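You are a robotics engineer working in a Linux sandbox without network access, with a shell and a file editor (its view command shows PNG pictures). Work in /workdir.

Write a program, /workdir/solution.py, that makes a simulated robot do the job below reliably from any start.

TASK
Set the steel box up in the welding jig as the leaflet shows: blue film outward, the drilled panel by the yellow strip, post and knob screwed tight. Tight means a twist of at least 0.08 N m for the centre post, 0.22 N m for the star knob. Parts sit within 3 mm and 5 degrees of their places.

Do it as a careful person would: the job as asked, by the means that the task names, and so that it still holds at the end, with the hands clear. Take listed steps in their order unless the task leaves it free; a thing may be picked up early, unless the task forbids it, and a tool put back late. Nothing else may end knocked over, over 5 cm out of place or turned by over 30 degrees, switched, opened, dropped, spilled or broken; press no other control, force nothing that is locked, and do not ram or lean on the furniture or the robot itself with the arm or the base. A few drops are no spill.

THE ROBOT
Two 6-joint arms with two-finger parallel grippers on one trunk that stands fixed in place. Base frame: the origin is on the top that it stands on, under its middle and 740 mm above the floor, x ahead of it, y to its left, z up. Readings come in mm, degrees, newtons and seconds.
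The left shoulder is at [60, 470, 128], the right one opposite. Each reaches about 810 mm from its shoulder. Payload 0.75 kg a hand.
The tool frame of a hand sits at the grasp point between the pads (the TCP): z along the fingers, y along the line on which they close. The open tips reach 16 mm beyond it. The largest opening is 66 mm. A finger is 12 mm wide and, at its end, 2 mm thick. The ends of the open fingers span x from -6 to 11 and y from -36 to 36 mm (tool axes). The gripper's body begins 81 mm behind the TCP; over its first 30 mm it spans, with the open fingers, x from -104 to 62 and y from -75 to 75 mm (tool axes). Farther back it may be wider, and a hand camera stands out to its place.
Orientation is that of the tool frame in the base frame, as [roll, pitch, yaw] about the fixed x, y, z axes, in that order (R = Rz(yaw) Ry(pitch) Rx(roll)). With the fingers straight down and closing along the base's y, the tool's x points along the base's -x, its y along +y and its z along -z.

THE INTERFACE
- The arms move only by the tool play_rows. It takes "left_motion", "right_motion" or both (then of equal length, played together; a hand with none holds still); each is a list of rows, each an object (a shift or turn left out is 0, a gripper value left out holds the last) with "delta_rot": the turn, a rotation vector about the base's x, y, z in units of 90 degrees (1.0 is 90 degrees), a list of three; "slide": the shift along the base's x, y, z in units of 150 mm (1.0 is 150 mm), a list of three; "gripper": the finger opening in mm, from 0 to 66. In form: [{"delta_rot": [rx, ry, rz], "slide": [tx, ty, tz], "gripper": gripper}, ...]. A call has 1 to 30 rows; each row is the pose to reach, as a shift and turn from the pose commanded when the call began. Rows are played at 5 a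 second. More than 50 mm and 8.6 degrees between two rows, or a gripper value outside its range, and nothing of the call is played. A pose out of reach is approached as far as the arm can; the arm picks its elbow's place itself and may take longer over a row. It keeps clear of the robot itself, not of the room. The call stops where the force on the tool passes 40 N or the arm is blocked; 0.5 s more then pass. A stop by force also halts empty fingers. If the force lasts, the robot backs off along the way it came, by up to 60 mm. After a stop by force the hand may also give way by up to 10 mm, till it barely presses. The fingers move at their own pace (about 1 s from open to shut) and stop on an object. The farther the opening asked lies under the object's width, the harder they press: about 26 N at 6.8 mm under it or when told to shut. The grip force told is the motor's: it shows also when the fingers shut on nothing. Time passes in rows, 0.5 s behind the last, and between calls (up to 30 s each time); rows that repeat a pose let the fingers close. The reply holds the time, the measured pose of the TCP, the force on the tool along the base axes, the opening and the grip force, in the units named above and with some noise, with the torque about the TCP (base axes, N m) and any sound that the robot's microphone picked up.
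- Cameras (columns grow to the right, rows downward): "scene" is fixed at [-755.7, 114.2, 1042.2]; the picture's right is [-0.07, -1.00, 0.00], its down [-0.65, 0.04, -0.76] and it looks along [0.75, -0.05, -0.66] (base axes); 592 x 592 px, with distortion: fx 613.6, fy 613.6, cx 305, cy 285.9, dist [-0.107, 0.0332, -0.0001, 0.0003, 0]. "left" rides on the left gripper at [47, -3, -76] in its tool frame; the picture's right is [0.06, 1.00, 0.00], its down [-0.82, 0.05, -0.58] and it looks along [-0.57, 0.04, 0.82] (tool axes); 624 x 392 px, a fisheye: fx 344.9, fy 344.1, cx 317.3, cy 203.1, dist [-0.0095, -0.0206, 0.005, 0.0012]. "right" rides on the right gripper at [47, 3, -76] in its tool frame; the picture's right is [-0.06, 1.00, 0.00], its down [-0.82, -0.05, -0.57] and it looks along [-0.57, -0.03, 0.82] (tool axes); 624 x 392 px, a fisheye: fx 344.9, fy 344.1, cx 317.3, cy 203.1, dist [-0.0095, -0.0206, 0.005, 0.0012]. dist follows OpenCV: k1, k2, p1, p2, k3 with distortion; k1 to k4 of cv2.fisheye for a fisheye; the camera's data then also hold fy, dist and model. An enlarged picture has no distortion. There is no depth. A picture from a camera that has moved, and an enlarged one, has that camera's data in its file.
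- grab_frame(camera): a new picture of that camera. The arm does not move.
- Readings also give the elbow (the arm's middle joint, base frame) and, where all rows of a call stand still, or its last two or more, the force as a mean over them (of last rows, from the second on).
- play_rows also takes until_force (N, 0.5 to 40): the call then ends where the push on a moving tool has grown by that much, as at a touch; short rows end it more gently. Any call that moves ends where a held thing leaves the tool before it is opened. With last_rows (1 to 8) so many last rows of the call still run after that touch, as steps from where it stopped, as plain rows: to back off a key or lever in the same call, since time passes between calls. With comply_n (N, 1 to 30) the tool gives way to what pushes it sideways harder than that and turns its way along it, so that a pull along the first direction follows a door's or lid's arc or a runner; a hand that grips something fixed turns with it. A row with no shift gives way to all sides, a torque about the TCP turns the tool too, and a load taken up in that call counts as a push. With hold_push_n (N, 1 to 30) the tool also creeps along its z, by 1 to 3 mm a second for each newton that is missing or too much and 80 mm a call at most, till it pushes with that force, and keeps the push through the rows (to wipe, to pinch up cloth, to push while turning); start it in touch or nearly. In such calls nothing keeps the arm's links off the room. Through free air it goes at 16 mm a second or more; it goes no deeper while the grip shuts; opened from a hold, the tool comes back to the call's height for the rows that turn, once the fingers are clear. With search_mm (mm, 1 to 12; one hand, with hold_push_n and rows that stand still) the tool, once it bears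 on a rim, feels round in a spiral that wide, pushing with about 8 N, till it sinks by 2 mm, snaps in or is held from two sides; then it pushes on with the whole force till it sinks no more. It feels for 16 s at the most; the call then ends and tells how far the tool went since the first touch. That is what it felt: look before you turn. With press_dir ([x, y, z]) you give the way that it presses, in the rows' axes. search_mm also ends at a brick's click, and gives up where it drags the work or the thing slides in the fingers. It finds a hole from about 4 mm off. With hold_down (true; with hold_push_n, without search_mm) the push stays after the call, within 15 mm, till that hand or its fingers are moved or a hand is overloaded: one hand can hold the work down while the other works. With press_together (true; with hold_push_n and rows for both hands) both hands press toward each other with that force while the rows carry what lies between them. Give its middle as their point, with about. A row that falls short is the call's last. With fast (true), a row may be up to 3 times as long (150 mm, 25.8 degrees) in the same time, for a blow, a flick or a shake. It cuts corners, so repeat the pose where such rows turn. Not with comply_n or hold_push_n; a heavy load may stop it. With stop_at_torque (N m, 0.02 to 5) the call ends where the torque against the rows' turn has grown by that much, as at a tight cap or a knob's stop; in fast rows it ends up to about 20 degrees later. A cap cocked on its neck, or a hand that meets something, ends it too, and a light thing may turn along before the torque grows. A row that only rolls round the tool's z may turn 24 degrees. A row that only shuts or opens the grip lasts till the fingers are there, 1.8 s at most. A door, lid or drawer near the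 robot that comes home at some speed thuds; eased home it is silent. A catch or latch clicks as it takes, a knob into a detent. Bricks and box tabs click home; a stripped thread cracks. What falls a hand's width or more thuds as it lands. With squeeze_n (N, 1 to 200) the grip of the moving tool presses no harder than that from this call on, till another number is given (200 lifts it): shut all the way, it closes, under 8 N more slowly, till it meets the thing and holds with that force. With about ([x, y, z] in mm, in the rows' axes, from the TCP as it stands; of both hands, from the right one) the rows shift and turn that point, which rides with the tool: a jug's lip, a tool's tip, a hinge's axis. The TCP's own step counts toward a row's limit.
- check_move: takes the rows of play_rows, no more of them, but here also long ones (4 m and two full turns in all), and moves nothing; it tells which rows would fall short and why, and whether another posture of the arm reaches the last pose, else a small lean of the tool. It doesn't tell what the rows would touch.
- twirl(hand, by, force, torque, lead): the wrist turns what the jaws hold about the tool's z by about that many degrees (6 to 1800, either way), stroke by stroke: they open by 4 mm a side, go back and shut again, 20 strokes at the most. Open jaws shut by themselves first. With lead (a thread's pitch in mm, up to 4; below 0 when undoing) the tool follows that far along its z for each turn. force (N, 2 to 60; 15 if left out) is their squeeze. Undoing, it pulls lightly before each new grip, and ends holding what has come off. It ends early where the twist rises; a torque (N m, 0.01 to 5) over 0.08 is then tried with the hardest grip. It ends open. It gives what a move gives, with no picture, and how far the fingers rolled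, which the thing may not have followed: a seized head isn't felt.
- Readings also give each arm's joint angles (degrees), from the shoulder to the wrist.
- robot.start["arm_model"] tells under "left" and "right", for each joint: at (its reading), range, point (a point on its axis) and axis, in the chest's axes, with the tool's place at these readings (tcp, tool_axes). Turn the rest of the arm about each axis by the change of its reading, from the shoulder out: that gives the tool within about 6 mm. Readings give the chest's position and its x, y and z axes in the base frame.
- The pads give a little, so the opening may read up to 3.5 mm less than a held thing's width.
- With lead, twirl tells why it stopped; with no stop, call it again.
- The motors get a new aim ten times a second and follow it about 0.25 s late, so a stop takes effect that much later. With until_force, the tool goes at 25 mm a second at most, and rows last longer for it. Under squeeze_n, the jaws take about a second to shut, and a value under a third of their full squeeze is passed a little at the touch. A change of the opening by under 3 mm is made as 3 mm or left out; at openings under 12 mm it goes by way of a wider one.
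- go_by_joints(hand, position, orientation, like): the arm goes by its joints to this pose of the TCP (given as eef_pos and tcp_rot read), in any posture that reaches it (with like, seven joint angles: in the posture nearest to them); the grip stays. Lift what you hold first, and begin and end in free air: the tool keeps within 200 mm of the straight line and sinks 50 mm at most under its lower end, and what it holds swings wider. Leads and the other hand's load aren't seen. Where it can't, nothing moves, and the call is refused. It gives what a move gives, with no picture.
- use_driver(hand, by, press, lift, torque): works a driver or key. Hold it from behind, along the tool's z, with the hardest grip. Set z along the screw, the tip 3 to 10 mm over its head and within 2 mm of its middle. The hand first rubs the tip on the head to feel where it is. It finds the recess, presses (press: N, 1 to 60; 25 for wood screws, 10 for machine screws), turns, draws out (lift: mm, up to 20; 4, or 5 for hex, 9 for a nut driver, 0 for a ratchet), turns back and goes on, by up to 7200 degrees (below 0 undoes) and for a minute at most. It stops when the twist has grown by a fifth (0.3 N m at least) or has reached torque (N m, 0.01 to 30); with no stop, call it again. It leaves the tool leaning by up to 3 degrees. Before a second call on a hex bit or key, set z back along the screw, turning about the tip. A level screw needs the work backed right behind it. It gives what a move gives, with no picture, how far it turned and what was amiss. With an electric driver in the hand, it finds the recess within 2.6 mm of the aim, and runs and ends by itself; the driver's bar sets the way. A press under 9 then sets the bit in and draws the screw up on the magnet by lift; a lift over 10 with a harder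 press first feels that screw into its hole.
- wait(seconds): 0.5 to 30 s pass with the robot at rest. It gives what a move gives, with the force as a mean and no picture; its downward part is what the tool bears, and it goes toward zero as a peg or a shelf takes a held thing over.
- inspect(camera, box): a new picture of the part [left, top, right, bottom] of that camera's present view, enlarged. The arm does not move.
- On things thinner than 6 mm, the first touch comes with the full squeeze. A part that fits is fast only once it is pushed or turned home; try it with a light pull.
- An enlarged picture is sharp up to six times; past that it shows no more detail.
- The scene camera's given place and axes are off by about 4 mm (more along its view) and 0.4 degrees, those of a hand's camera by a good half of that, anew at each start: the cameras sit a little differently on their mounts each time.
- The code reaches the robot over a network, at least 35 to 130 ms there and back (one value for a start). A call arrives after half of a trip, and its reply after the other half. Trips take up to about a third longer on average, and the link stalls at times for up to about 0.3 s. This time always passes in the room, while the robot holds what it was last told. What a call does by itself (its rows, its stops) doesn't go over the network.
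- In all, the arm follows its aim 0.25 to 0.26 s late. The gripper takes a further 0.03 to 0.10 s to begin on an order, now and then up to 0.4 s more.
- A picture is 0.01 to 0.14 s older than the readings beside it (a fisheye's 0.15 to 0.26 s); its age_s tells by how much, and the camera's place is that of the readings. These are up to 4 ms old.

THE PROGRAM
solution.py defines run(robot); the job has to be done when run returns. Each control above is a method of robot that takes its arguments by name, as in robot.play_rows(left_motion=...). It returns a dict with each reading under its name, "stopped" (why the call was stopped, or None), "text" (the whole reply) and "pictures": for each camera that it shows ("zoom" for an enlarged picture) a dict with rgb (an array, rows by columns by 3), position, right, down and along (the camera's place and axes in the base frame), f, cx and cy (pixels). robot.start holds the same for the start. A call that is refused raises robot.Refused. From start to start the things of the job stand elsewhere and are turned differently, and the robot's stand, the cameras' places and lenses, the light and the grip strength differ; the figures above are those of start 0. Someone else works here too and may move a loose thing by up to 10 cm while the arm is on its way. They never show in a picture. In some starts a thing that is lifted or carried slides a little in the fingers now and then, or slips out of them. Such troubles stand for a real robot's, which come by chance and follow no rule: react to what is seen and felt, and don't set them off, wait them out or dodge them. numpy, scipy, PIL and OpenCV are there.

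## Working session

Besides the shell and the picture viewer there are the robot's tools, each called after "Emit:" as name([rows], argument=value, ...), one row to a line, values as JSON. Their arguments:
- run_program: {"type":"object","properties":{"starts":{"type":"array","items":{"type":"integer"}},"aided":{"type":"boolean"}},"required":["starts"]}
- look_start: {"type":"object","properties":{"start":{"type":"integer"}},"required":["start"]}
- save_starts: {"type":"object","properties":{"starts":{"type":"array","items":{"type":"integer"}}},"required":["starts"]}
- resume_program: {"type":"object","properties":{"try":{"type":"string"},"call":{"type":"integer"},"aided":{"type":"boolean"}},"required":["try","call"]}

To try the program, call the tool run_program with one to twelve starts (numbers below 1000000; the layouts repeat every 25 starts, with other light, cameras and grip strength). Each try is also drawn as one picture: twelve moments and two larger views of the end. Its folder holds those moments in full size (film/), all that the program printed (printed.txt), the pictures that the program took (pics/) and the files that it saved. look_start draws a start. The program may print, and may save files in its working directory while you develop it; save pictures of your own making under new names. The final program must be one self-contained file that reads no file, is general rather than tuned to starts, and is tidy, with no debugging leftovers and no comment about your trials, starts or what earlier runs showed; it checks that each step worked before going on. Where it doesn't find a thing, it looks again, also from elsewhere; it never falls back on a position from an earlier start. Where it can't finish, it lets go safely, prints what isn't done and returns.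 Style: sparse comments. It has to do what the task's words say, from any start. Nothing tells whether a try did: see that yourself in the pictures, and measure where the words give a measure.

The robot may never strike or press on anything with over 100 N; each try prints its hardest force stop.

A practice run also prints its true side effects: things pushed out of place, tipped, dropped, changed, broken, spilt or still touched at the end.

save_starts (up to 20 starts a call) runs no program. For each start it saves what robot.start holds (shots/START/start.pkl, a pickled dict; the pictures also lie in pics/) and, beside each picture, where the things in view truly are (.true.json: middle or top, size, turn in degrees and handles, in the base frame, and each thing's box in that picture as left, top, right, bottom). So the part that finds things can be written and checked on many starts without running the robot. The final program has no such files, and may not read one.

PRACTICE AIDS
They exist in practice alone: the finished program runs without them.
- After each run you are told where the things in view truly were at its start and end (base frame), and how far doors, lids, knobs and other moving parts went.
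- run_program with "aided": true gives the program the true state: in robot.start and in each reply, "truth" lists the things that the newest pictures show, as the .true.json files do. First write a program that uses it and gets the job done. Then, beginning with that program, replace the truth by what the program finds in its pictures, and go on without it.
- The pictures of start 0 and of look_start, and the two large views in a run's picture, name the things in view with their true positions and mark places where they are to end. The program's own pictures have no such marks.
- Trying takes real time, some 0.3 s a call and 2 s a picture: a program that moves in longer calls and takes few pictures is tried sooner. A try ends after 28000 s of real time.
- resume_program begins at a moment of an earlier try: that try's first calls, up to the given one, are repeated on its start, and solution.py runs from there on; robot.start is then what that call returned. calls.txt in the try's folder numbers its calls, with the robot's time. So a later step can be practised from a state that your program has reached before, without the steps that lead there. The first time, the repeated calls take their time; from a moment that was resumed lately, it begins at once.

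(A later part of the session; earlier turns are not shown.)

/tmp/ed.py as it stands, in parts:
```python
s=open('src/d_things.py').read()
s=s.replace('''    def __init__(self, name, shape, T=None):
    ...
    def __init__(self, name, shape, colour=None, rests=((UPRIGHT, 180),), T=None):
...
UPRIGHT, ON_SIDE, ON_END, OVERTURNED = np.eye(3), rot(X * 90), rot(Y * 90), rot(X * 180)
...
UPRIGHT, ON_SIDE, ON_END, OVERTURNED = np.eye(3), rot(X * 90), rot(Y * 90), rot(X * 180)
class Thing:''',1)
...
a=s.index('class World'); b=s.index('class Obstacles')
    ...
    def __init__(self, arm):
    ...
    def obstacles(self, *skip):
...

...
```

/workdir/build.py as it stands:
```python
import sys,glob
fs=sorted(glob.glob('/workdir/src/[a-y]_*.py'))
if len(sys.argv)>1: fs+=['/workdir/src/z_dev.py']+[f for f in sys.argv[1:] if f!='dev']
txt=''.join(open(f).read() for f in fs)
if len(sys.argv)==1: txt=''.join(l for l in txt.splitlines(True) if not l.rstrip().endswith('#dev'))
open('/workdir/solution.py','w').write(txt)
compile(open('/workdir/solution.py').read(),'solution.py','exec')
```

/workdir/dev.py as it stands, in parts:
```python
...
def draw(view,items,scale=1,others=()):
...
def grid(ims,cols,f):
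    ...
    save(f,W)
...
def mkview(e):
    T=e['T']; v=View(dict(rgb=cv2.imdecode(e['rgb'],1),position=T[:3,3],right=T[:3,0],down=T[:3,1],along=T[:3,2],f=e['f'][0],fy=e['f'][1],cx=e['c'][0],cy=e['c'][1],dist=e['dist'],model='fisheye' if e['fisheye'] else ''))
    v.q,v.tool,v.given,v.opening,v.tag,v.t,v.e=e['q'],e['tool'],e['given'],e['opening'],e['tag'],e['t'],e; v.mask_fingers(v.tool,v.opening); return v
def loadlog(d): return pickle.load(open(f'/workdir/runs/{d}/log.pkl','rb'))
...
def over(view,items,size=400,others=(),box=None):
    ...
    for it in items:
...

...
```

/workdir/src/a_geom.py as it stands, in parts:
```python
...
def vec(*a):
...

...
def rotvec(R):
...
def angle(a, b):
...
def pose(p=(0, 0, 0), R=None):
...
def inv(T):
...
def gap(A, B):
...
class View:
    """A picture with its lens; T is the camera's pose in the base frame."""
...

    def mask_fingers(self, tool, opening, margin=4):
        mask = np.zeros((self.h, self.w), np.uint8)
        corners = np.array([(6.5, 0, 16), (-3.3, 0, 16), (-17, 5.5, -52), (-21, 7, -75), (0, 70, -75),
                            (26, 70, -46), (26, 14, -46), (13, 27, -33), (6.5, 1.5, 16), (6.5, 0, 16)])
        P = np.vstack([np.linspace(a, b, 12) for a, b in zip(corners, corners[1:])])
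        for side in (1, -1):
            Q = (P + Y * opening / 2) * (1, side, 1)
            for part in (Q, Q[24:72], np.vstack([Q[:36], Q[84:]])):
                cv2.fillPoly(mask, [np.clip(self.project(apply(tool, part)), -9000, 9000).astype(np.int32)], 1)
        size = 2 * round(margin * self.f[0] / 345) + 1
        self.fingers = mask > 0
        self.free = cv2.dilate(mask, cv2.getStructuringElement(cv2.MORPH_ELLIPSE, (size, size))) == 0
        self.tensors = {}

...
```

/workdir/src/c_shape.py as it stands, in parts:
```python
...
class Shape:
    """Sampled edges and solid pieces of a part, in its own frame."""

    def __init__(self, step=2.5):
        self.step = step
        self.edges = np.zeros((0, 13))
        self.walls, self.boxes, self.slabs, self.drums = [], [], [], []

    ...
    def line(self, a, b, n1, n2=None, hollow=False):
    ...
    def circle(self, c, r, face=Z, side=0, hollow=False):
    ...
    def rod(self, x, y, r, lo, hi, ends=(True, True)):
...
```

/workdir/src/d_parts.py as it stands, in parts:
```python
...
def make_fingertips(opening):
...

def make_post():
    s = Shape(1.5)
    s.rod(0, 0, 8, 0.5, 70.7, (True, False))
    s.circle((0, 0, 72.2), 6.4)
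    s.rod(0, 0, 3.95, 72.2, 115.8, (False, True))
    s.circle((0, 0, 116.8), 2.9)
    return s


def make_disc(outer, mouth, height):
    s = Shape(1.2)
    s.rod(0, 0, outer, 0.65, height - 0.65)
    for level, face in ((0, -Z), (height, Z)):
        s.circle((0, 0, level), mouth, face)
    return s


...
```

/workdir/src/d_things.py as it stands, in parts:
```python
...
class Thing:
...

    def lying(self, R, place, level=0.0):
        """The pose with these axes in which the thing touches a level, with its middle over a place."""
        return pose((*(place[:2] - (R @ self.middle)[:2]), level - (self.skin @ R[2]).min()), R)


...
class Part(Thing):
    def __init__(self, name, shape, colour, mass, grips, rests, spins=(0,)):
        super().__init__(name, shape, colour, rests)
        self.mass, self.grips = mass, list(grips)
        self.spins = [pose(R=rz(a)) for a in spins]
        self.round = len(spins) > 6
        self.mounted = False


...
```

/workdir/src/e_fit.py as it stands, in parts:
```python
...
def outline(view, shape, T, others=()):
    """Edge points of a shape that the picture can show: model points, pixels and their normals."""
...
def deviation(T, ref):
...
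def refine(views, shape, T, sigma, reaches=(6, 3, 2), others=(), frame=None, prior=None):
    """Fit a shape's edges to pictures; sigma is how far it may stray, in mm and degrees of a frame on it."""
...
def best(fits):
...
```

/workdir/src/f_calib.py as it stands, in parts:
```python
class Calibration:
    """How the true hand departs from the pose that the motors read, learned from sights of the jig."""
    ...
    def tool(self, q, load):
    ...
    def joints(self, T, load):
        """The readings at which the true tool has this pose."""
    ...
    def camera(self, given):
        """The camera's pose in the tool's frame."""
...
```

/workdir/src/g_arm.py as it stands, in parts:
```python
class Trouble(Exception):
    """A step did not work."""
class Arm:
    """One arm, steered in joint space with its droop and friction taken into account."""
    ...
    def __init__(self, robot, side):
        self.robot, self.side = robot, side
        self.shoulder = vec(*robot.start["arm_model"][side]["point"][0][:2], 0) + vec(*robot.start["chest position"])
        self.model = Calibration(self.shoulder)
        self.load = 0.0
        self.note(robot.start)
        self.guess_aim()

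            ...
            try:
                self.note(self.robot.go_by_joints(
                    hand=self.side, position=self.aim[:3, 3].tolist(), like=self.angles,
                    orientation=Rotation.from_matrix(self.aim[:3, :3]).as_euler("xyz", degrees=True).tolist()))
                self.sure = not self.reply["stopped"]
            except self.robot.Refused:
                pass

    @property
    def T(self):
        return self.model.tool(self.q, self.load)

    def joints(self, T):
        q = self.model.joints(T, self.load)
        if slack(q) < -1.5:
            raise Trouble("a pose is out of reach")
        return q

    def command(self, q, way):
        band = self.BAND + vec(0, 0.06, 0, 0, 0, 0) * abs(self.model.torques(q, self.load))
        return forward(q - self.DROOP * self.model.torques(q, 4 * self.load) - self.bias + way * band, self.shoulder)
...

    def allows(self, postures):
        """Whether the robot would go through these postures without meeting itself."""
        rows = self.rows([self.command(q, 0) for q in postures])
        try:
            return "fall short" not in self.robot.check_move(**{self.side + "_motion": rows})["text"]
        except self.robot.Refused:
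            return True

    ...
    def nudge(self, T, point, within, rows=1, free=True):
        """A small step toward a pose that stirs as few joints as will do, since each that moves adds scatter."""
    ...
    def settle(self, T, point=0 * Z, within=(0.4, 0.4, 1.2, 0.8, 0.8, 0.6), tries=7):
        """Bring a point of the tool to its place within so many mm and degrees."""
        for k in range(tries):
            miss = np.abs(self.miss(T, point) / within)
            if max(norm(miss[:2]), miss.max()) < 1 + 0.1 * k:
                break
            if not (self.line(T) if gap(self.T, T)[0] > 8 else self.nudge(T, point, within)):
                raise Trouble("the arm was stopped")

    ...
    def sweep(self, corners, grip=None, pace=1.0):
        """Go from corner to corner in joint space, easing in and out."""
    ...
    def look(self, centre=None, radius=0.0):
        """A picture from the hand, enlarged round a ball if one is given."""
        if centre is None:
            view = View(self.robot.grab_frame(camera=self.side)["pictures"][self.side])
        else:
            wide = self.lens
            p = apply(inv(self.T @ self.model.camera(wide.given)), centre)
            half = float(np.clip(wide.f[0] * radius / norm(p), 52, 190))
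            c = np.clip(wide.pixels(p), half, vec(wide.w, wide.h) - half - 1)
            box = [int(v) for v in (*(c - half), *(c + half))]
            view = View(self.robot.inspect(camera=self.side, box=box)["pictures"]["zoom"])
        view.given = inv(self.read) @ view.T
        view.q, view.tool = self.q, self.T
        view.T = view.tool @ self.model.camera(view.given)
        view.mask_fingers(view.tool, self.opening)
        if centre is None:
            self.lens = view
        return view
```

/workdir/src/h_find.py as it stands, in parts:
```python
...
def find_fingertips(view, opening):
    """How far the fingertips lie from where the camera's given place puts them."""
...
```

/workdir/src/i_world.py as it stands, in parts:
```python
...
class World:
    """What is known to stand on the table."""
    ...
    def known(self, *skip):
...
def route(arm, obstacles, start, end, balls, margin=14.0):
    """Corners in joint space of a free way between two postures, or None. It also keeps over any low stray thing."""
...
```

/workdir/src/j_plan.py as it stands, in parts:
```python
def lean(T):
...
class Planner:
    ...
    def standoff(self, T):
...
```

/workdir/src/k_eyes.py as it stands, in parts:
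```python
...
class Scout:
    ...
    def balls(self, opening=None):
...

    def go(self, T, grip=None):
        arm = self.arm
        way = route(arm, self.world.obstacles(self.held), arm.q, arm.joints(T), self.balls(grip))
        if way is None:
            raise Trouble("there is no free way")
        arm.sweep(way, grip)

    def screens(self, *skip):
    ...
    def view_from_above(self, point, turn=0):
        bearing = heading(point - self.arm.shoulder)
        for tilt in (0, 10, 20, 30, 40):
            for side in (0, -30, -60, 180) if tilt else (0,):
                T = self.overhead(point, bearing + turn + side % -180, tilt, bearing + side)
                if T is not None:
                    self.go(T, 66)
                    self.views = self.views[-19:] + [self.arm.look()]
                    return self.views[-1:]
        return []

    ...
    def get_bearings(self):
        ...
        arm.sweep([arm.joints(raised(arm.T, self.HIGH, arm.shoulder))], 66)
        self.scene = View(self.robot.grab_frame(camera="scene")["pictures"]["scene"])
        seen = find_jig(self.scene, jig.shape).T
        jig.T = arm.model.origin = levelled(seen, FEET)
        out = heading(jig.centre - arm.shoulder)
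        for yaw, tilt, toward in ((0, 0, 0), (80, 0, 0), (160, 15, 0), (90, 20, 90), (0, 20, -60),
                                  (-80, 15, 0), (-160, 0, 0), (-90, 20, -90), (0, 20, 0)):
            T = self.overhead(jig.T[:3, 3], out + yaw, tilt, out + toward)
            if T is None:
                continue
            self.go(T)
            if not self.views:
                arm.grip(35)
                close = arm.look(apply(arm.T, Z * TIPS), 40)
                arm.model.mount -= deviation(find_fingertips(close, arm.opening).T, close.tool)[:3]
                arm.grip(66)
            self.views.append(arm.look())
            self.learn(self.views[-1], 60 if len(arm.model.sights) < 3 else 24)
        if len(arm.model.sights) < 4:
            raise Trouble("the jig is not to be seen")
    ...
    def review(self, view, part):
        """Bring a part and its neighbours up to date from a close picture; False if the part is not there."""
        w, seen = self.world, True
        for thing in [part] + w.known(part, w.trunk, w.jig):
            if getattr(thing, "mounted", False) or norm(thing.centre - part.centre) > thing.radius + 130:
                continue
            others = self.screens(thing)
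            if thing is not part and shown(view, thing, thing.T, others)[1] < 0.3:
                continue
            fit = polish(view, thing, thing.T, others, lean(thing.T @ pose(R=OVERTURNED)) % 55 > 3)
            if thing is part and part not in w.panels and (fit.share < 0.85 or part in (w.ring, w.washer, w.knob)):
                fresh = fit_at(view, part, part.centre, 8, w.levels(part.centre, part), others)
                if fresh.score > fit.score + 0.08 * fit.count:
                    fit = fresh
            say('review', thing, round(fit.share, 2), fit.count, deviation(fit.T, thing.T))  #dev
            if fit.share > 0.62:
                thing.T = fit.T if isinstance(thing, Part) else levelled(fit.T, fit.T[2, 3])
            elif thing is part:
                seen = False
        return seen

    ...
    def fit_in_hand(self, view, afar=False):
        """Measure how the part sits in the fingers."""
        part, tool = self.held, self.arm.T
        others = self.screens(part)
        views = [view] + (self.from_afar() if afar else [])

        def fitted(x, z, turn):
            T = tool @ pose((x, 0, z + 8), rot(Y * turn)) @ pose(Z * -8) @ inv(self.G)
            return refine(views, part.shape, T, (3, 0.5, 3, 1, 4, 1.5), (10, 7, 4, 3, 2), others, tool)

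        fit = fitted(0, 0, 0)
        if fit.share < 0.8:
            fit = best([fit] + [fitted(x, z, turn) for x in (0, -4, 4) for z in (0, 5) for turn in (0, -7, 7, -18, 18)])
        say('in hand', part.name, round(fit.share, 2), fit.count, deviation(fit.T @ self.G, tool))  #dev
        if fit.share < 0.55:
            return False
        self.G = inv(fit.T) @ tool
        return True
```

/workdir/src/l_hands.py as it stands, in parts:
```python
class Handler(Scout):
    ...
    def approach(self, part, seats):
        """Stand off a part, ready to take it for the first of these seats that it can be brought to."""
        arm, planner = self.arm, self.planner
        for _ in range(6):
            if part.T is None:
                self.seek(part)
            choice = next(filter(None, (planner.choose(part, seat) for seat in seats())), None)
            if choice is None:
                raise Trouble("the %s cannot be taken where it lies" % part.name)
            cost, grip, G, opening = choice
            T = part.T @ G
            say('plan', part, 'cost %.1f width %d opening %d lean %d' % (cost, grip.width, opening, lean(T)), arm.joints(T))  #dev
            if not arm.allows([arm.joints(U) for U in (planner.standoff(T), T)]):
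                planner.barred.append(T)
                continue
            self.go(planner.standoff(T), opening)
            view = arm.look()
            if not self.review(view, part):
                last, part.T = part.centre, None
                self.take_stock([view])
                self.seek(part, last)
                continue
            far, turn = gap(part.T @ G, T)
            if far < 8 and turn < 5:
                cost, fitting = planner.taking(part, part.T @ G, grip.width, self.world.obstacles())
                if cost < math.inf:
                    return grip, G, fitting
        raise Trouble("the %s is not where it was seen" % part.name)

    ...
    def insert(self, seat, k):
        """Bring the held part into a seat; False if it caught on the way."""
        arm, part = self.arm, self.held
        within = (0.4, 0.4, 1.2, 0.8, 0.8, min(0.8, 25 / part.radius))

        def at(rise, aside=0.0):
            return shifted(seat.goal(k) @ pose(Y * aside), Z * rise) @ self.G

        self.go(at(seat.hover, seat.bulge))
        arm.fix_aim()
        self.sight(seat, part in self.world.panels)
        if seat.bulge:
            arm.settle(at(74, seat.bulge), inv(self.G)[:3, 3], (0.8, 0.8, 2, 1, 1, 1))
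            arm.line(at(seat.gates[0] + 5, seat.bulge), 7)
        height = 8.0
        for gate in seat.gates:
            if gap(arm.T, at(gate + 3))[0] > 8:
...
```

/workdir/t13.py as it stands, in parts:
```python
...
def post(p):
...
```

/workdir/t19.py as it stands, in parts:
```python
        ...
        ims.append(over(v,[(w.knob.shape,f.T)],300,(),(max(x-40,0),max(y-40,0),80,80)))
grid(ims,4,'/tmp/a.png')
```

```bash
cd /workdir && grep -v ' learn \| found ' runs/022_start0/say.txt | cut -c1-220; cat >> dev.py <<'E'

def say(*a,**k): pass
def keep(*a,**k): pass
import types
def world_at(L,e,key='after'):
    w=World(types.SimpleNamespace(shoulder=vec(60,470,128)))
    for t,T in zip([w.jig,w.leaflet,w.rack,w.board]+w.parts,e.get(key) or e['before']): t.T=T
    return w
def getview(L,n):
    e=[e for e in L['log'] if e['kind']=='view'][n]
    if e['tool'] is not None: return mkview(e)
    T=e['T']; v=View(dict(rgb=cv2.imdecode(e['rgb'],1),position=T[:3,3],right=T[:3,0],down=T[:3,1],along=T[:3,2],f=e['f'][0],fy=e['f'][1],cx=e['c'][0],cy=e['c'][1],dist=e['dist'])); v.e=e; return v
def showviews(d,ns,size=624,cols=2,plain=False,box=None):
    L=loadlog(d); ims=[]
    for n in ns:
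        v=getview(L,n); w=world_at(L,v.e); bx=box or (0,0,v.w,v.h); k=size/bx[2]
        im=over(v,[],size,box=bx)
        if not plain:
          for t in w.known(w.trunk):
            _,uv,_=outline(v,t.shape,t.T,w.screens(t))
            for u in uv[::2]: cv2.circle(im,tuple(int(a) for a in ((u-bx[:2]+.5)*k-.5)*8),4,(0,255,0) if isinstance(t,Part) else (255,0,255),-1,cv2.LINE_AA,3)
        cv2.putText(im,str(n),(4,16),0,.55,(255,255,0),2); ims.append(im)
    grid(ims,cols,'/tmp/a.png')
E
cat > sv.py <<'E'
from dev import *
kw=eval('dict('+(sys.argv[3] if len(sys.argv)>3 else '')+')')
showviews(sys.argv[1],eval(sys.argv[2]),**kw)
E
python3 sv.py 022_start0 "range(19,25)"
```

```text
55 v17 lost []
55 v17 plan centre post(581,423,70.2 t0 y0) cost 0.8 width 16 opening 32 lean 0 [-5.0 47.9 53.6 -0.6 77.4 -137.6]
55 v17 plan centre post(581,423,70.2 t0 y0) cost 0.8 width 16 opening 32 lean 0 [-5.5 48.0 53.5 -0.6 77.5 132.0]
76 v18 review centre post(581,423,70.2 t0 y0) 0.94 203 [-0.1 -0.4 1.7 -0.2 -0.1 -5.3]
76 v18 review panel rack(431,482,14.0 t0 y28) 0.78 96 [-0.5 2.1 0.2 0.2 0.6 0.4]
76 v18 review peg board(560,351,5.9 t0 y74) 0.95 125 [0.0 0.2 1.1 0.0 0.4 -0.1]
76 v18 review drilled panel(451,493,45.0 t0 y118) 0.87 55 [2.4 1.7 0.2 -0.0 -0.0 -0.1]
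76 v18 review long panel(492,514,45.0 t0 y118) 0.92 160 [1.5 0.4 1.0 -0.1 -0.4 0.2]
76 v18 plan centre post(581,423,71.9 t0 y-5) cost 0.8 width 16 opening 32 lean 0 [-4.9 47.8 53.5 -0.8 77.6 -132.2]
76 v18 plan centre post(581,423,71.9 t0 y-5) cost 0.8 width 16 opening 32 lean 0 [-5.4 47.8 53.5 -0.7 77.6 137.4]
79 v19 review centre post(581,423,71.9 t0 y-5) 0.93 201 [0.2 0.0 0.8 -0.1 0.0 0.0]
79 v19 review panel rack(429,484,14.2 t0 y28) 0.80 99 [-0.1 0.4 -0.2 0.2 0.6 -0.1]
79 v19 review peg board(560,351,7.0 t0 y74) 0.97 115 [-0.1 -0.1 0.4 0.0 0.4 0.1]
79 v19 review drilled panel(448,494,45.2 t0 y118) 0.92 36 [0.2 0.0 0.0 -0.1 -0.0 0.0]
79 v19 review long panel(491,515,46.0 t0 y118) 0.92 142 [0.1 0.0 0.2 -0.0 -0.1 -0.1]
85 v19 at grip [-0.7 0.4 0.7 0.2 0.4 0.5]
86 v19 gripped 14.80 [-0.7 0.3 1.2 0.0 0.4 0.4]
88 v19 lifted [0.3 -0.4 -1.7 -0.0 -0.1 -0.3] 14.80
91 v20 anchor jig 0.97 415 [-0.4 0.2 1.1 0.2 0.0 0.0]
91 v20 in hand centre post 0.64 108 [-7.9 0.0 10.8 0.6 6.3 -0.0]
101 v21 anchor jig 0.97 449 [0.1 -0.0 0.3 -0.0 -0.1 0.0]
101 v21 in hand centre post 0.55 88 [-0.6 -0.1 1.5 0.4 -5.1 0.1]
110 v21 at gate 8 [-0.2 0.7 -0.6 -0.6 -2.2 -0.0]
111 v21 stroke 2.00 [-0.9 0.4 -0.5 -1.3 -2.9 -0.3] [-2.1 1.4 0.7]
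112 v21 stroke -1.50 [-1.6 1.0 -1.1 -1.4 -2.9 -0.3] [-1.2 1.1 0.9]
112 v22 anchor jig 0.95 404 [-0.0 0.1 -0.1 -0.0 0.0 -0.1]
112 v22 in hand centre post 0.59 90 [-5.1 -0.9 13.6 1.3 -7.2 0.5]
112 v22 landed -0.40 [-10.6 -8.6 -11.6 -4.5 9.2 -0.2]
112 v22 insert False
112 v23 anchor jig 0.92 419 [0.0 0.0 0.1 -0.0 -0.0 0.0]
112 v23 in hand centre post 0.61 93 [-1.6 -0.0 0.2 -0.0 3.7 0.0]
112 v23 rise [7.8 -6.2 -10.3]
118 v24 anchor jig 0.96 579 [-0.3 -0.3 -0.2 -0.0 0.0 -0.0]
118 v24 released 0.44 [11.0 -7.7 -15.1] 6.68
```

View /tmp/a.png

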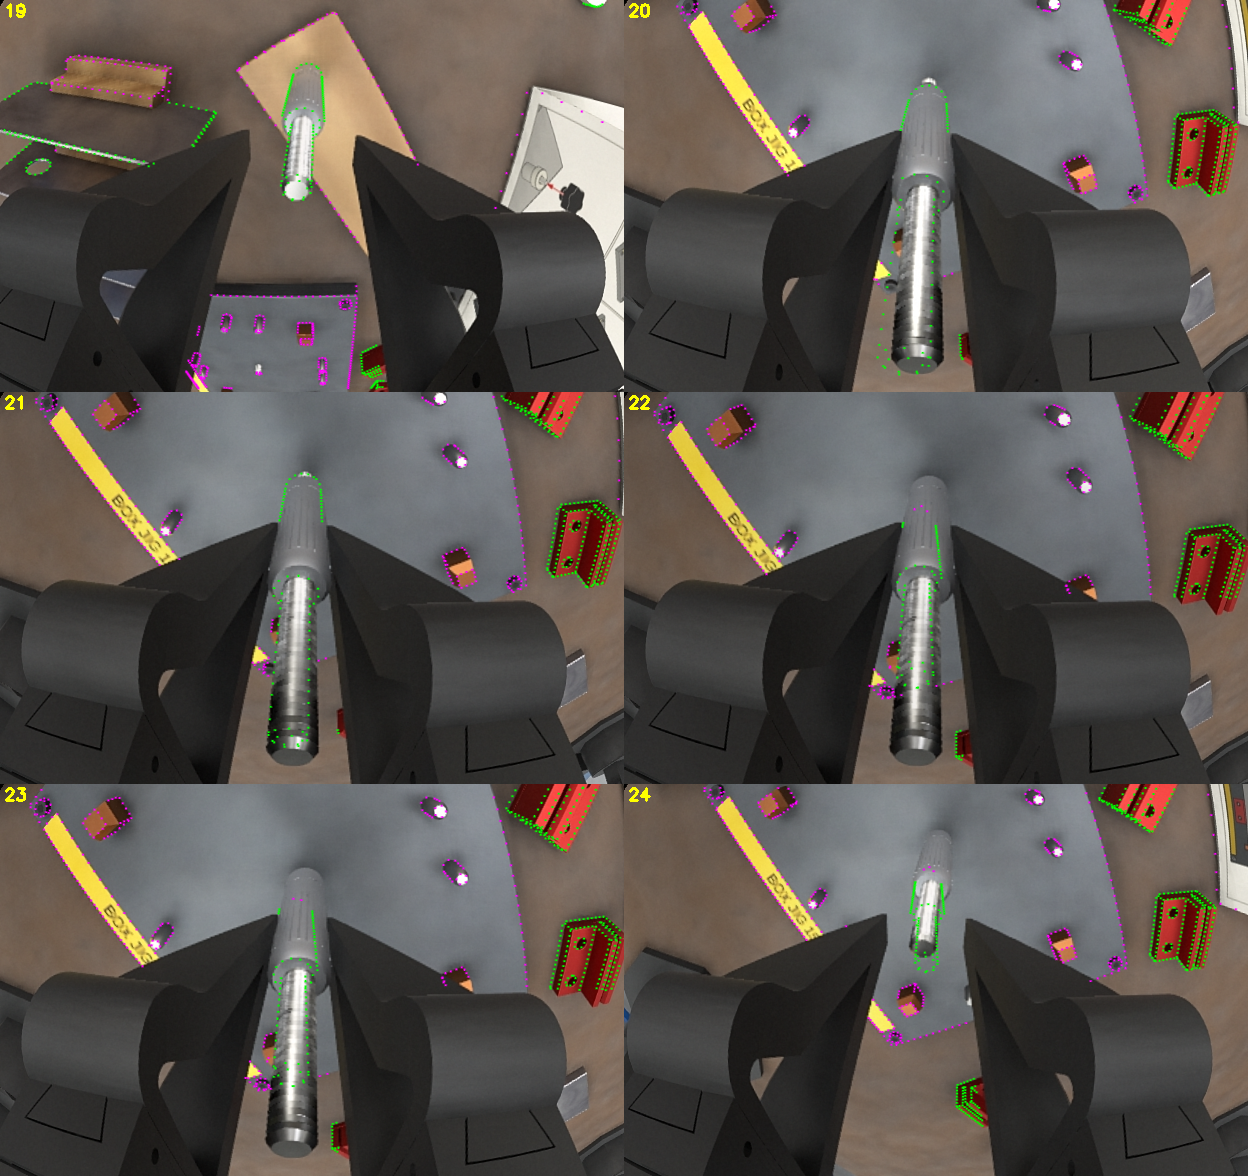

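```bash
cd /workdir && cat > t22.py <<'E'
from dev import *
L=loadlog('022_start0'); v=getview(L,20); w=world_at(L,v.e,'before'); G=v.e['G']; T=v.tool@inv(G); print(inv(G)[:3,3],rotvec(inv(G)[:3,:3]))
ims=[draw(v,[(w.post.shape,T)],2)[80:784,400:850]]
for reaches in ((10,7,4,3,2),(20,14,10,7,4,3,2)):
    f=refine([v],w.post.shape,T,(3,0.5,3,1,4,1.5),reaches,(),v.tool); print(f.share,f.count,deviation(f.T@G,v.tool))
    ims.append(draw(v,[(w.post.shape,f.T)],2)[80:784,400:850])
grid(ims,3,'/tmp/a.png')
E
python3 t22.py
```

```text
[ 1.63  0.   61.79] [166.2   68.84   0.41]
0.4024390243902439 66 [ 0.13  0.21  0.6  -0.34  0.41  0.06]
0.7454545454545455 123 [0.32 1.13 0.44 0.89 0.58 0.35]
```

View /tmp/a.png

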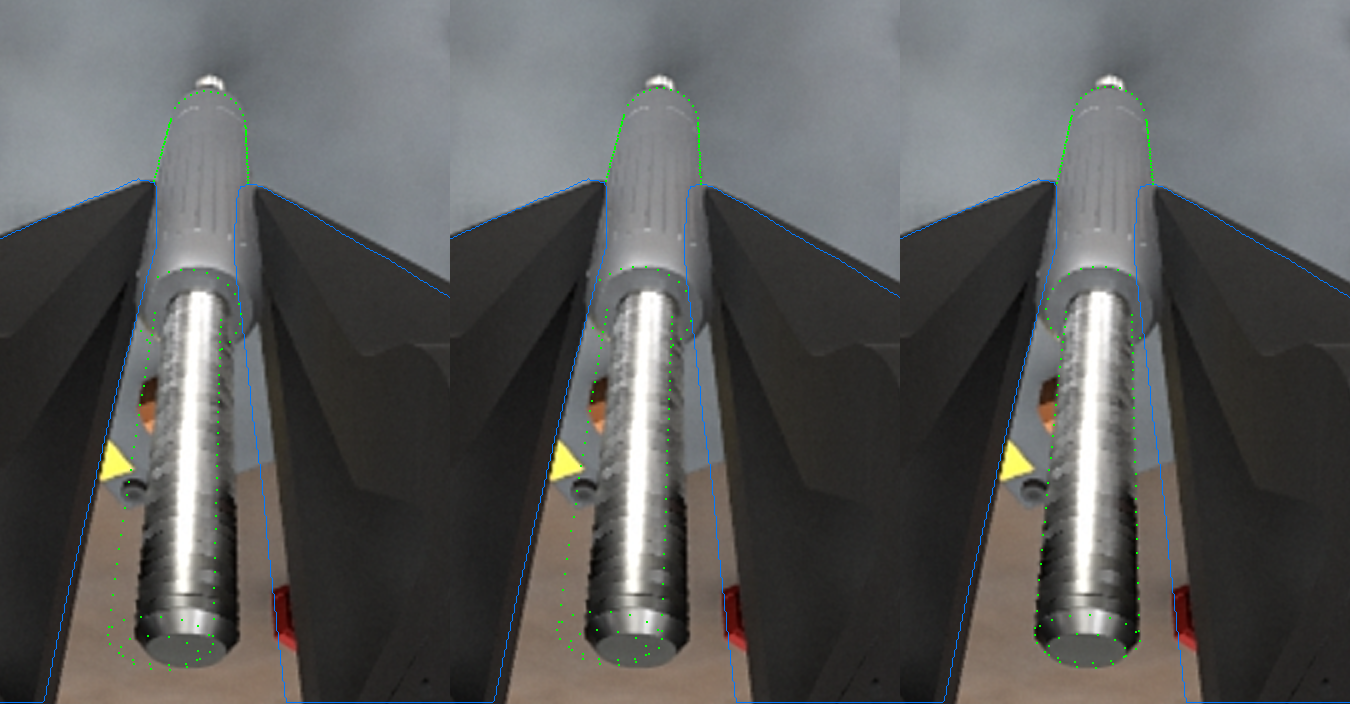

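```bash
cd /workdir && cat > t23.py <<'E'
from dev import *
L=loadlog('022_start0'); print(L['mount'],L['x'][24:30]); ims=[]
for n in (2,10,18,19,20,24):
    v=getview(L,n); op=v.opening+(1.2 if n==20 else 0); f=find_fingertips(v,op); print(n,op,round(f.share,2),deviation(f.T,v.tool))
    ims.append(over(v,[(make_fingertips(op),f.T),(make_fingertips(op),v.tool,(255,0,0))],640,(),(170,100,290,130)))
grid(ims,2,'/tmp/a.png')
E
python3 t23.py
```

```text
[ 1.73  5.08 -3.26] [ 0.85 -0.03 -0.95 -0.12 -0.15 -0.01]
2 66.0 1.0 [ 0.19 -0.22 -0.27 -0.    0.    0.  ]
10 66.0 1.0 [ 0.2  -0.49 -0.44 -0.    0.    0.  ]
18 32.0 1.0 [ 0.44  1.2  -0.35  0.   -0.    0.  ]
19 32.0 1.0 [ 0.46  1.13 -0.3  -0.   -0.    0.  ]
20 16.0 0.53 [-2.22  0.82  6.49  0.    0.    0.  ]
24 23.8 1.0 [ 0.54  0.88 -0.37 -0.   -0.    0.  ]
```

View /tmp/a.png

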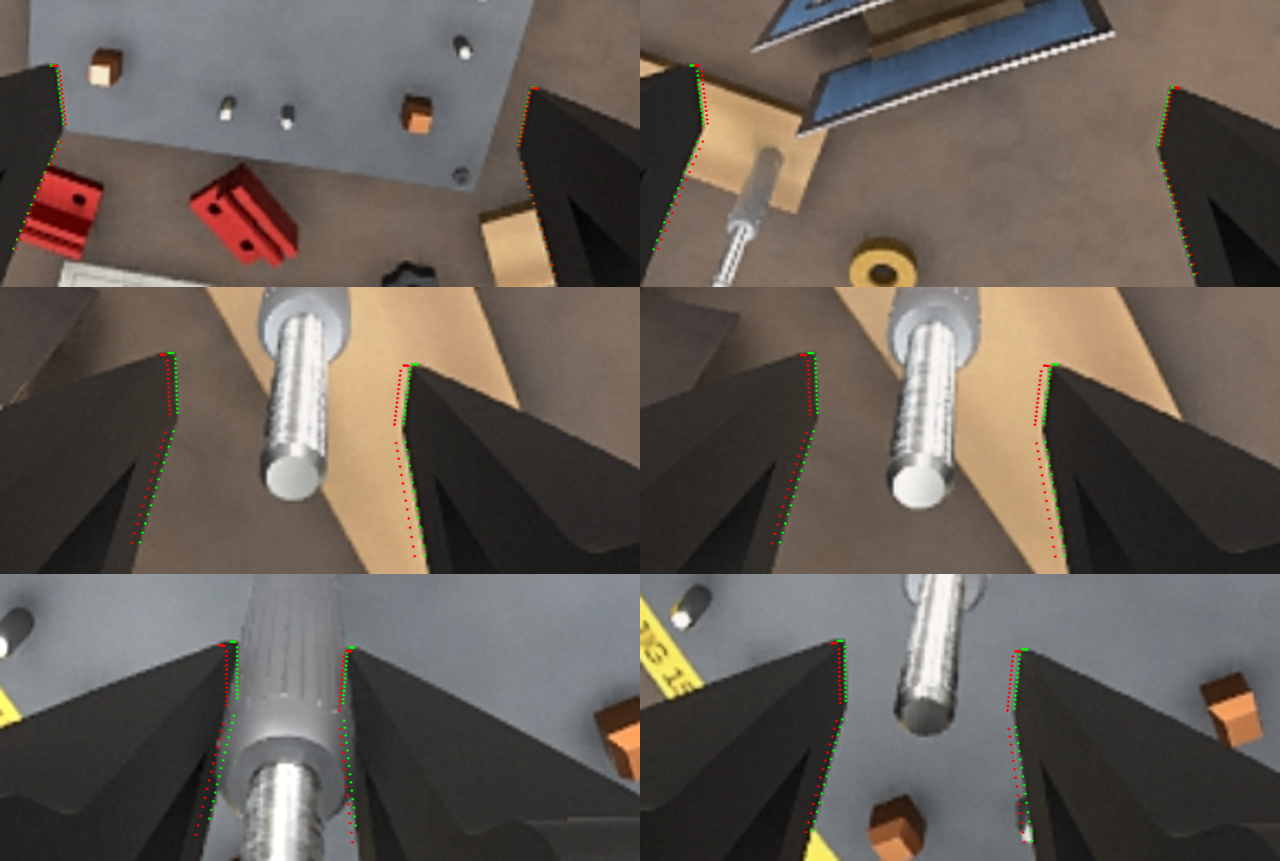

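```bash
cd /workdir && cat > t23.py <<'E'
from dev import *
for d in ('022_start0','020_start0','020_start1','020_start16'):
  L=loadlog(d); print(d,L['mount']); es=[e for e in L['log'] if e['kind']=='view']; m=Calibration(vec(60,470,128)); m.x=L['x']; m.mount=L['mount']; o=[]
  for n in range(0,len(es),1 if len(es)<30 else 5):
    v=getview(L,n)
    if not v.fisheye and n>1: continue
    v.T=v.tool@m.camera(v.given); f=find_fingertips(v,v.opening); o.append('%d:%.0f %.2f %s'%(n,v.opening,f.share,deviation(f.T,v.tool)[:3].round(1)))
  print(' | '.join(o))
E
python3 t23.py
```

```text
022_start0 [ 1.73  5.08 -3.26]
0:66 0.98 [-0.1 -0.5 -0.2] | 1:35 1.00 [-0.2  0.2 -0.1] | 2:66 1.00 [-0.  -0.  -0.4] | 3:66 1.00 [ 0.7 -0.4 -0.5] | 4:66 0.97 [ 1.3  0.6 -0.5] | 5:66 1.00 [-0.3 -0.2 -0.2] | 6:66 0.92 [ 0.2  0.7 -0.2] | 7:66 0.92 [ 1.1  0.9 -0.3] | 8:66 1.00 [ 0.1  1.2 -0.2] | 9:66 1.00 [-0.1  0.1 -0.4] | 10:66 1.00 [ 0.2 -0.5 -0.5] | 11:66 1.00 [ 0.2 -0.4 -0.3] | 12:66 1.00 [ 0.2 -0.3 -0.3] | 13:66 0.98 [-0.2 -0.1 -0.5] | 14:66 1.00 [-0.5  0.4 -0.3] | 15:66 1.00 [-0.1  0.2 -0.3] | 16:66 0.95 [ 0.2  1.  -0.2] | 17:66 1.00 [ 0.   0.9 -0.4] | 18:32 1.00 [ 0.4  1.2 -0.3] | 19:32 1.00 [ 0.5  1.1 -0.3] | 20:15 0.56 [ 1.3  1.  -1.6] | 21:15 0.62 [ 0.7  0.9 -1.2] | 22:15 0.55 [ 0.9  1.2 -1.7] | 23:15 0.59 [ 0.9  1.2 -1.6] | 24:24 1.00 [ 0.5  0.9 -0.4]
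020_start0 [ 1.57  4.95 -2.89]
0:66 0.98 [-0.4 -0.7  0.1] | 5:66 0.98 [ 1.   0.3 -0.2] | 10:66 1.00 [-0.2 -0.1 -0.2] | 15:66 1.00 [-0.4  0.2 -0.2] | 25:66 1.00 [ 0.7 -0.1 -0.2] | 35:66 1.00 [-0.2 -0.2 -0. ] | 45:66 0.98 [-0.2 -0.7 -0.1] | 55:66 0.97 [1.2 0.2 0.1]
020_start1 [ 1.6  -2.12 -0.08]
0:66 1.00 [-0.1 -1.5  0. ] | 5:66 1.00 [ 0.7 -2.1  0.3] | 10:66 1.00 [ 1.1 -1.  -0.4] | 15:66 1.00 [ 0.7 -0.7 -0. ] | 25:66 1.00 [ 0.9 -0.7 -0.3] | 35:66 1.00 [ 1.  -0.7  0. ] | 45:66 1.00 [ 0.2 -2.3  0.2] | 55:66 1.00 [ 0.5 -0.5  0.2] | 65:66 1.00 [ 0.9 -2.2  0. ] | 75:66 1.00 [ 0.4 -0.3  0.3]
020_start16 [-2.86  0.45  0.5 ]
0:66 0.98 [ 0.  -0.7 -0.3] | 5:66 1.00 [ 1.1  0.  -0.2] | 10:66 0.98 [ 0.2 -0.6 -0.2] | 15:66 0.98 [-0.4  0.  -0.2] | 20:66 1.00 [-0.5 -0.6 -0. ] | 30:66 1.00 [ 1.1 -0.5 -0.1] | 40:66 1.00 [-0.1 -0.6  0.1] | 50:66 1.00 [ 1.  -0.2 -0.2] | 60:66 1.00 [ 0.  -0.8 -0.1]
```

```bash
cd /workdir && cat > t23.py <<'E'
from dev import *
d='022_start0'
L=loadlog(d); es=[e for e in L['log'] if e['kind']=='view']; m=Calibration(vec(60,470,128)); m.x=L['x']; m.mount=L['mount']; g0=es[0]['given']
for n in (0,2,3,4,5,6,7,8,9,10,14,16,18,24):
    v=getview(L,n); v.T=v.tool@m.camera(g0); f=find_fingertips(v,v.opening); print(n,v.given[:3,3],rotvec(v.given[:3,:3]@g0[:3,:3].T),deviation(f.T,v.tool)[:3].round(1),v.q.round())
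E
python3 t23.py
```

```text
0 [ 46.42  -3.74 -75.54] [0. 0. 0.] [-0.1 -0.5 -0.2] [-31.  -0.  77.  -0. 104. -31.]
2 [ 46.41  -3.09 -75.73] [0.04 0.02 0.04] [-0.1 -0.5 -0.2] [-40.  -2.  78.  -0. 103.   1.]
3 [ 47.19  -3.54 -75.9 ] [ 0.08  0.03 -0.03] [-0.1 -0.5 -0.2] [-51.   6.  70.  -0. 103. -90.]
4 [ 47.73  -2.56 -75.83] [0.04 0.07 0.  ] [-0.1 -0.5 -0.2] [ -46.   -8.   85.    1.   86. -163.]
5 [ 46.17  -3.36 -75.61] [ 0.06  0.01 -0.07] [-0.1 -0.5 -0.2] [  0. -10.  88. -21. 103.  38.]
6 [ 46.77  -2.39 -75.51] [ 0.1  -0.01 -0.04] [-0.1 -0.5 -0.2] [-25. -17.  92.  -4.  89.  97.]
7 [ 47.65  -2.24 -75.61] [ 0.03 -0.01 -0.  ] [-0.1 -0.5 -0.2] [-39.  18.  55.  -1. 105. 164.]
8 [ 46.62  -1.91 -75.48] [ 0.09 -0.04 -0.04] [-0.1 -0.5 -0.2] [ -4.  24.  49. -19. 116. 122.]
9 [ 46.33  -3.09 -75.77] [ 0.04  0.06 -0.05] [-0.1 -0.5 -0.2] [-41. -38. 104.  -0.  93.   2.]
10 [ 46.65  -3.62 -75.75] [ 0.06 -0.01  0.01] [-0.1 -0.5 -0.2] [  6.  10.  65.  -1. 103.   3.]
14 [ 46.03  -2.65 -75.59] [ 0.08 -0.03  0.02] [-0.1 -0.5 -0.2] [-72.  30.  40.  -0.  99.   3.]
16 [ 46.72  -2.07 -75.54] [ 0.08 -0.    0.01] [-0.1 -0.5 -0.2] [-73.   7.  71. -16.  88.  53.]
18 [ 46.86  -1.91 -75.77] [ 0.06 -0.01  0.02] [ 0.  -0.5 -0.1] [ -5.  46.  47.  -1.  86. 132.]
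24 [ 47.06  -2.24 -75.91] [ 0.01 -0.02  0.05] [-0.1 -0.6  0. ] [-38.  13.  94.  -3.  76. 129.]
```

```bash
cd /workdir
cat > mv.py <<'E'
from dev import *
L=loadlog(sys.argv[1]); a,b=map(float,sys.argv[2:4])
for e in L['log']:
    if e['kind']=='move' and a<=e['t']<=b: print('%.1f'%e['t'],e.get('rows'),'q',e['q'].round(1),'q-goal',(e['q']-e['goal']).round(2),'bias',e['bias'].round(1),'F',np.round(e['F']),e['opening'],e['stopped'] or '')
E
python3 mv.py 022_start0 88 112
```

```text
91.0 12 q [-41.7  10.3 102.7   0.1  65.3 125.2] q-goal [-0.   -0.11 -0.28  0.23  0.18 -0.27] bias [ 0.  -0.   0.  -0.1 -0.1  0.3] F [ 3. -3. -0.] 14.8 
92.8 3 q [-37.2  13.2 100.6  -5.9  67.7 131.8] q-goal [-0.03 -0.5   0.21  0.   -0.01 -0.38] bias [ 0.  -0.   0.  -0.1 -0.1  0.3] F [-3.  3. -1.] 14.8 
94.0 3 q [-37.2  13.5 100.6  -5.7  67.6 132.2] q-goal [-0.   -0.34  0.02  0.21  0.24 -0.  ] bias [ 0.  -0.   0.  -0.1 -0.1  0.3] F [-2.  2. -0.] 14.8 
95.2 3 q [-37.2  13.7 100.5  -6.1  67.4 132.2] q-goal [-0.03 -0.16 -0.01 -0.16 -0.02 -0.02] bias [ 0.  -0.2  0.   0.   0.   0.3] F [-2.  2. -1.] 14.8 
96.3 3 q [-37.2  13.8 100.6  -5.9  67.6 132.1] q-goal [-0.02 -0.04  0.07 -0.01  0.08 -0.11] bias [ 0.  -0.3  0.  -0.1  0.   0.3] F [-1.  2. -2.] 14.8 
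97.5 3 q [-37.2  13.8 100.5  -5.8  67.3 132.1] q-goal [-0.03 -0.02 -0.07  0.04 -0.06 -0.05] bias [ 0.  -0.3  0.  -0.1  0.1  0.3] F [ 1.  2. -2.] 14.8 
98.7 3 q [-37.2  13.8 100.5  -6.   67.9 132.2] q-goal [-0.03 -0.02 -0.02 -0.09  0.33 -0.01] bias [ 0.  -0.3  0.  -0.   0.   0.2] F [-2.  0. -1.] 14.8 
99.8 3 q [-37.2  13.8 100.6  -5.9  67.2 132.3] q-goal [-0.07 -0.07  0.02 -0.05 -0.29  0.15] bias [ 0.  -0.3  0.  -0.1  0.2  0.2] F [-0.  1. -1.] 14.8 
100.9 3 q [-37.2  13.9 100.4  -5.7  67.6 132.2] q-goal [-0.03  0.02 -0.14  0.11  0.18  0.06] bias [ 0.  -0.3  0.  -0.1  0.   0.3] F [-1.  0. -1.] 14.8 
102.9 3 q [-38.7  13.6 100.5  -2.9  66.3 129.4] q-goal [-0.08  0.09 -0.02  0.03 -0.18 -0.14] bias [ 0.  -0.3  0.  -0.1  0.1  0.3] F [ 1. -0. -2.] 14.8 
104.0 3 q [-38.6  13.6 100.4  -2.7  66.7 129.4] q-goal [-0.04  0.1  -0.1   0.01  0.26  0.17] bias [-0.  -0.2  0.  -0.   0.1  0.3] F [-1. -0. -2.] 14.8 
105.2 3 q [-38.7  13.6 100.4  -2.9  66.5 129.3] q-goal [-0.06  0.1  -0.1  -0.09 -0.01 -0.05] bias [-0.  -0.2  0.  -0.   0.2  0.4] F [-2.  1. -3.] 14.8 
106.3 3 q [-38.7  13.6 100.4  -2.7  66.4 129.2] q-goal [-0.08  0.06 -0.07  0.06 -0.12 -0.09] bias [-0.  -0.2  0.  -0.1  0.2  0.3] F [-1. -0. -2.] 14.8 
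107.5 3 q [-38.7  13.6 100.4  -2.8  66.4 129.3] q-goal [-0.08  0.05 -0.07 -0.11 -0.1  -0.01] bias [-0.  -0.2  0.  -0.1  0.1  0.3] F [ 0. -1. -0.] 14.8 
108.6 3 q [-38.6  13.5 100.5  -2.7  66.4 129.3] q-goal [-0.05  0.03 -0.06  0.04 -0.09  0.06] bias [-0.  -0.2  0.  -0.1  0.1  0.3] F [-0. -2. -1.] 14.8 
109.8 3 q [-38.7  13.5 100.4  -2.8  66.4 129.3] q-goal [-0.06  0.03 -0.07 -0.08 -0.08 -0.04] bias [-0.  -0.2  0.  -0.1  0.   0.3] F [ 0. -1. -0.] 14.8 
110.9 3 q [-38.6  15.1 100.4  -2.8  65.8 129. ] q-goal [-0.03 -0.03 -0.1   0.   -0.16 -0.26] bias [-0.  -0.2  0.  -0.1 -0.   0.3] F [-2.  1.  1.] 14.8 
```

```bash
cd /workdir && python3 - <<'E'
def sub(f,*pairs):
    s=open(f).read()
    for a,b in zip(pairs[::2],pairs[1::2]):
        assert a in s,(f,a)
        s=s.replace(a,b)
    open(f,'w').write(s)
open('ed.py','w').write('''def sub(f,*pairs):
    f='/workdir/'+f if '.py' in f and ('/' in f or f.startswith(('exp','dev','build','t'))) else __import__('glob').glob('/workdir/src/'+f+'*')[0]
    s=open(f).read()
    for a,b in zip(pairs[::2],pairs[1::2]):
        assert a in s,(f,a)
        s=s.replace(a,b)
    open(f,'w').write(s)
def cut(f,a,b,new):
    f=__import__('glob').glob('/workdir/src/'+f+'*')[0]; s=open(f).read(); i=s.index(a); j=s.index(b,i) if b else len(s)
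    open(f,'w').write(s[:i]+new+s[j:])
''')
from ed import *
sub('g_arm','''        view.given = inv(self.read) @ view.T
''','''        view.given = inv(self.read) @ view.T
        if self.lens:
            view.given[:3, 3] = self.lens.given[:3, 3]
''','''        self.load = 0.0
        self.note''','''        self.load, self.lens = 0.0, None
        self.note''','''        view.mask_fingers(view.tool, self.opening)''','''        view.mask_fingers(view.tool, self.opening + 1.2 * (self.load > 0))''',
'''            if not (self.line(T) if gap(self.T, T)[0] > 8 else self.nudge(T, point, within)):''','''            far, turn = gap(self.T, T)
            if not (self.line(T) if far > 7 or turn > 1.5 else self.nudge(T, point, within)):''',
'''    def allows(self, postures):
        """Whether the robot would go through these postures without meeting itself."""
        rows = self.rows([self.command(q, 0) for q in postures])
''','''    def allows(self, corners):
        """Whether the robot would go through these postures without meeting itself."""
        n = 28 // len(corners)
        path = [q for a, b in zip([self.q] + corners, corners) for q in np.linspace(a, b, n + 1)[1:]]
        rows = self.rows([self.command(q, 0) for q in path])
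''')
sub('a_geom','def mask_fingers(self, tool, opening, margin=4):','def mask_fingers(self, tool, opening, margin=3):')
sub('c_shape','''    def __init__(self, step=2.5):
        self.step = step''','''    def __init__(self, step=2.5, is_round=False):
        self.step, self.round = step, is_round''')
sub('d_parts','''def make_post():
    s = Shape(1.5)''','''def make_post():
    s = Shape(1.5, True)''','''height):
    s = Shape(1.2)
    s.rod(0, 0, outer''','''height):
    s = Shape(1.2, True)
    s.rod(0, 0, outer''')
sub('e_fit','''@ A
''','''@ A
    stiff[5, 5] += 1e4 * shape.round
''')
sub('d_things','''    def lying(self''','''    @property
    def propped(self):
        return min(abs(angle(self.T[:3, 2], Z) - angle(R[:, 2], Z)) for R, _ in self.rests) > 3

    def lying(self''','        self.round = len(spins) > 6\n','')
sub('k_eyes','lean(thing.T @ pose(R=OVERTURNED)) % 55 > 3','thing.propped',
'''    def go(self, T, grip=None):
        arm = self.arm
        way = route(arm, self.world.obstacles(self.held), arm.q, arm.joints(T), self.balls(grip))
        if way is None:
            raise Trouble("there is no free way")
        arm.sweep(way, grip)
''','''    def go(self, T, grip=None, beyond=()):
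        """Go to a pose by a free way; False if there is none, or the robot would not go on beyond it."""
        arm = self.arm
        way = route(arm, self.world.obstacles(self.held), arm.q, arm.joints(T), self.balls(grip))
        say('no way' if way is None else 'go %d' % len(way))  #dev
        if way is None or not arm.allows(way + [arm.joints(U) for U in beyond]):
            return False
        arm.sweep(way, grip)
        return True
''','''                if T is not None:
                    self.go(T, 66)
''','''                if T is not None and self.go(T, 66):
''','''            if T is None:
                continue
            self.go(T)
''','''            if T is None or not self.go(T):
                continue
''','(3, 0.5, 3, 1, 4, 1.5), (10, 7, 4, 3, 2), others, tool)','(3, 0.6, 3, 1, 4, 1.5), (16, 11, 7, 4, 3, 2), others, tool)',
'''        if fit.share < 0.8:
            fit = best([fit] + [fitted(x, z, turn) for x in (0, -4, 4) for z in (0, 5) for turn in (0, -7, 7, -18, 18)])
''','''        if fit.share < 0.85:
            slid = best(fitted(x, z, turn) for x in (0, -4, 4) for z in (0, 5) for turn in (0, -7, 7, -18, 18))
            if slid.score > fit.score + 0.2 * slid.count:
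                fit = slid
''')
sub('l_hands','''            if not arm.allows([arm.joints(U) for U in (planner.standoff(T), T)]):
                planner.barred.append(T)
                continue
            self.go(planner.standoff(T), opening)
''','''            if not self.go(planner.standoff(T), opening, [T]):
                planner.barred.append(T)
                continue
''','''        self.go(at(seat.hover, seat.bulge))
''','''        if not self.go(at(seat.hover, seat.bulge), beyond=[at(0)]):
            self.planner.barred.append(at(0))
            raise Trouble("there is no way to the place of the %s" % part.name)
''')
sub('dev.py',"v.mask_fingers(v.tool,v.opening); return v","v.mask_fingers(v.tool,v.opening+1.2*(e['load']>0)); return v")
E
python3 build.py exp5.py
```

```text
(no output)
```

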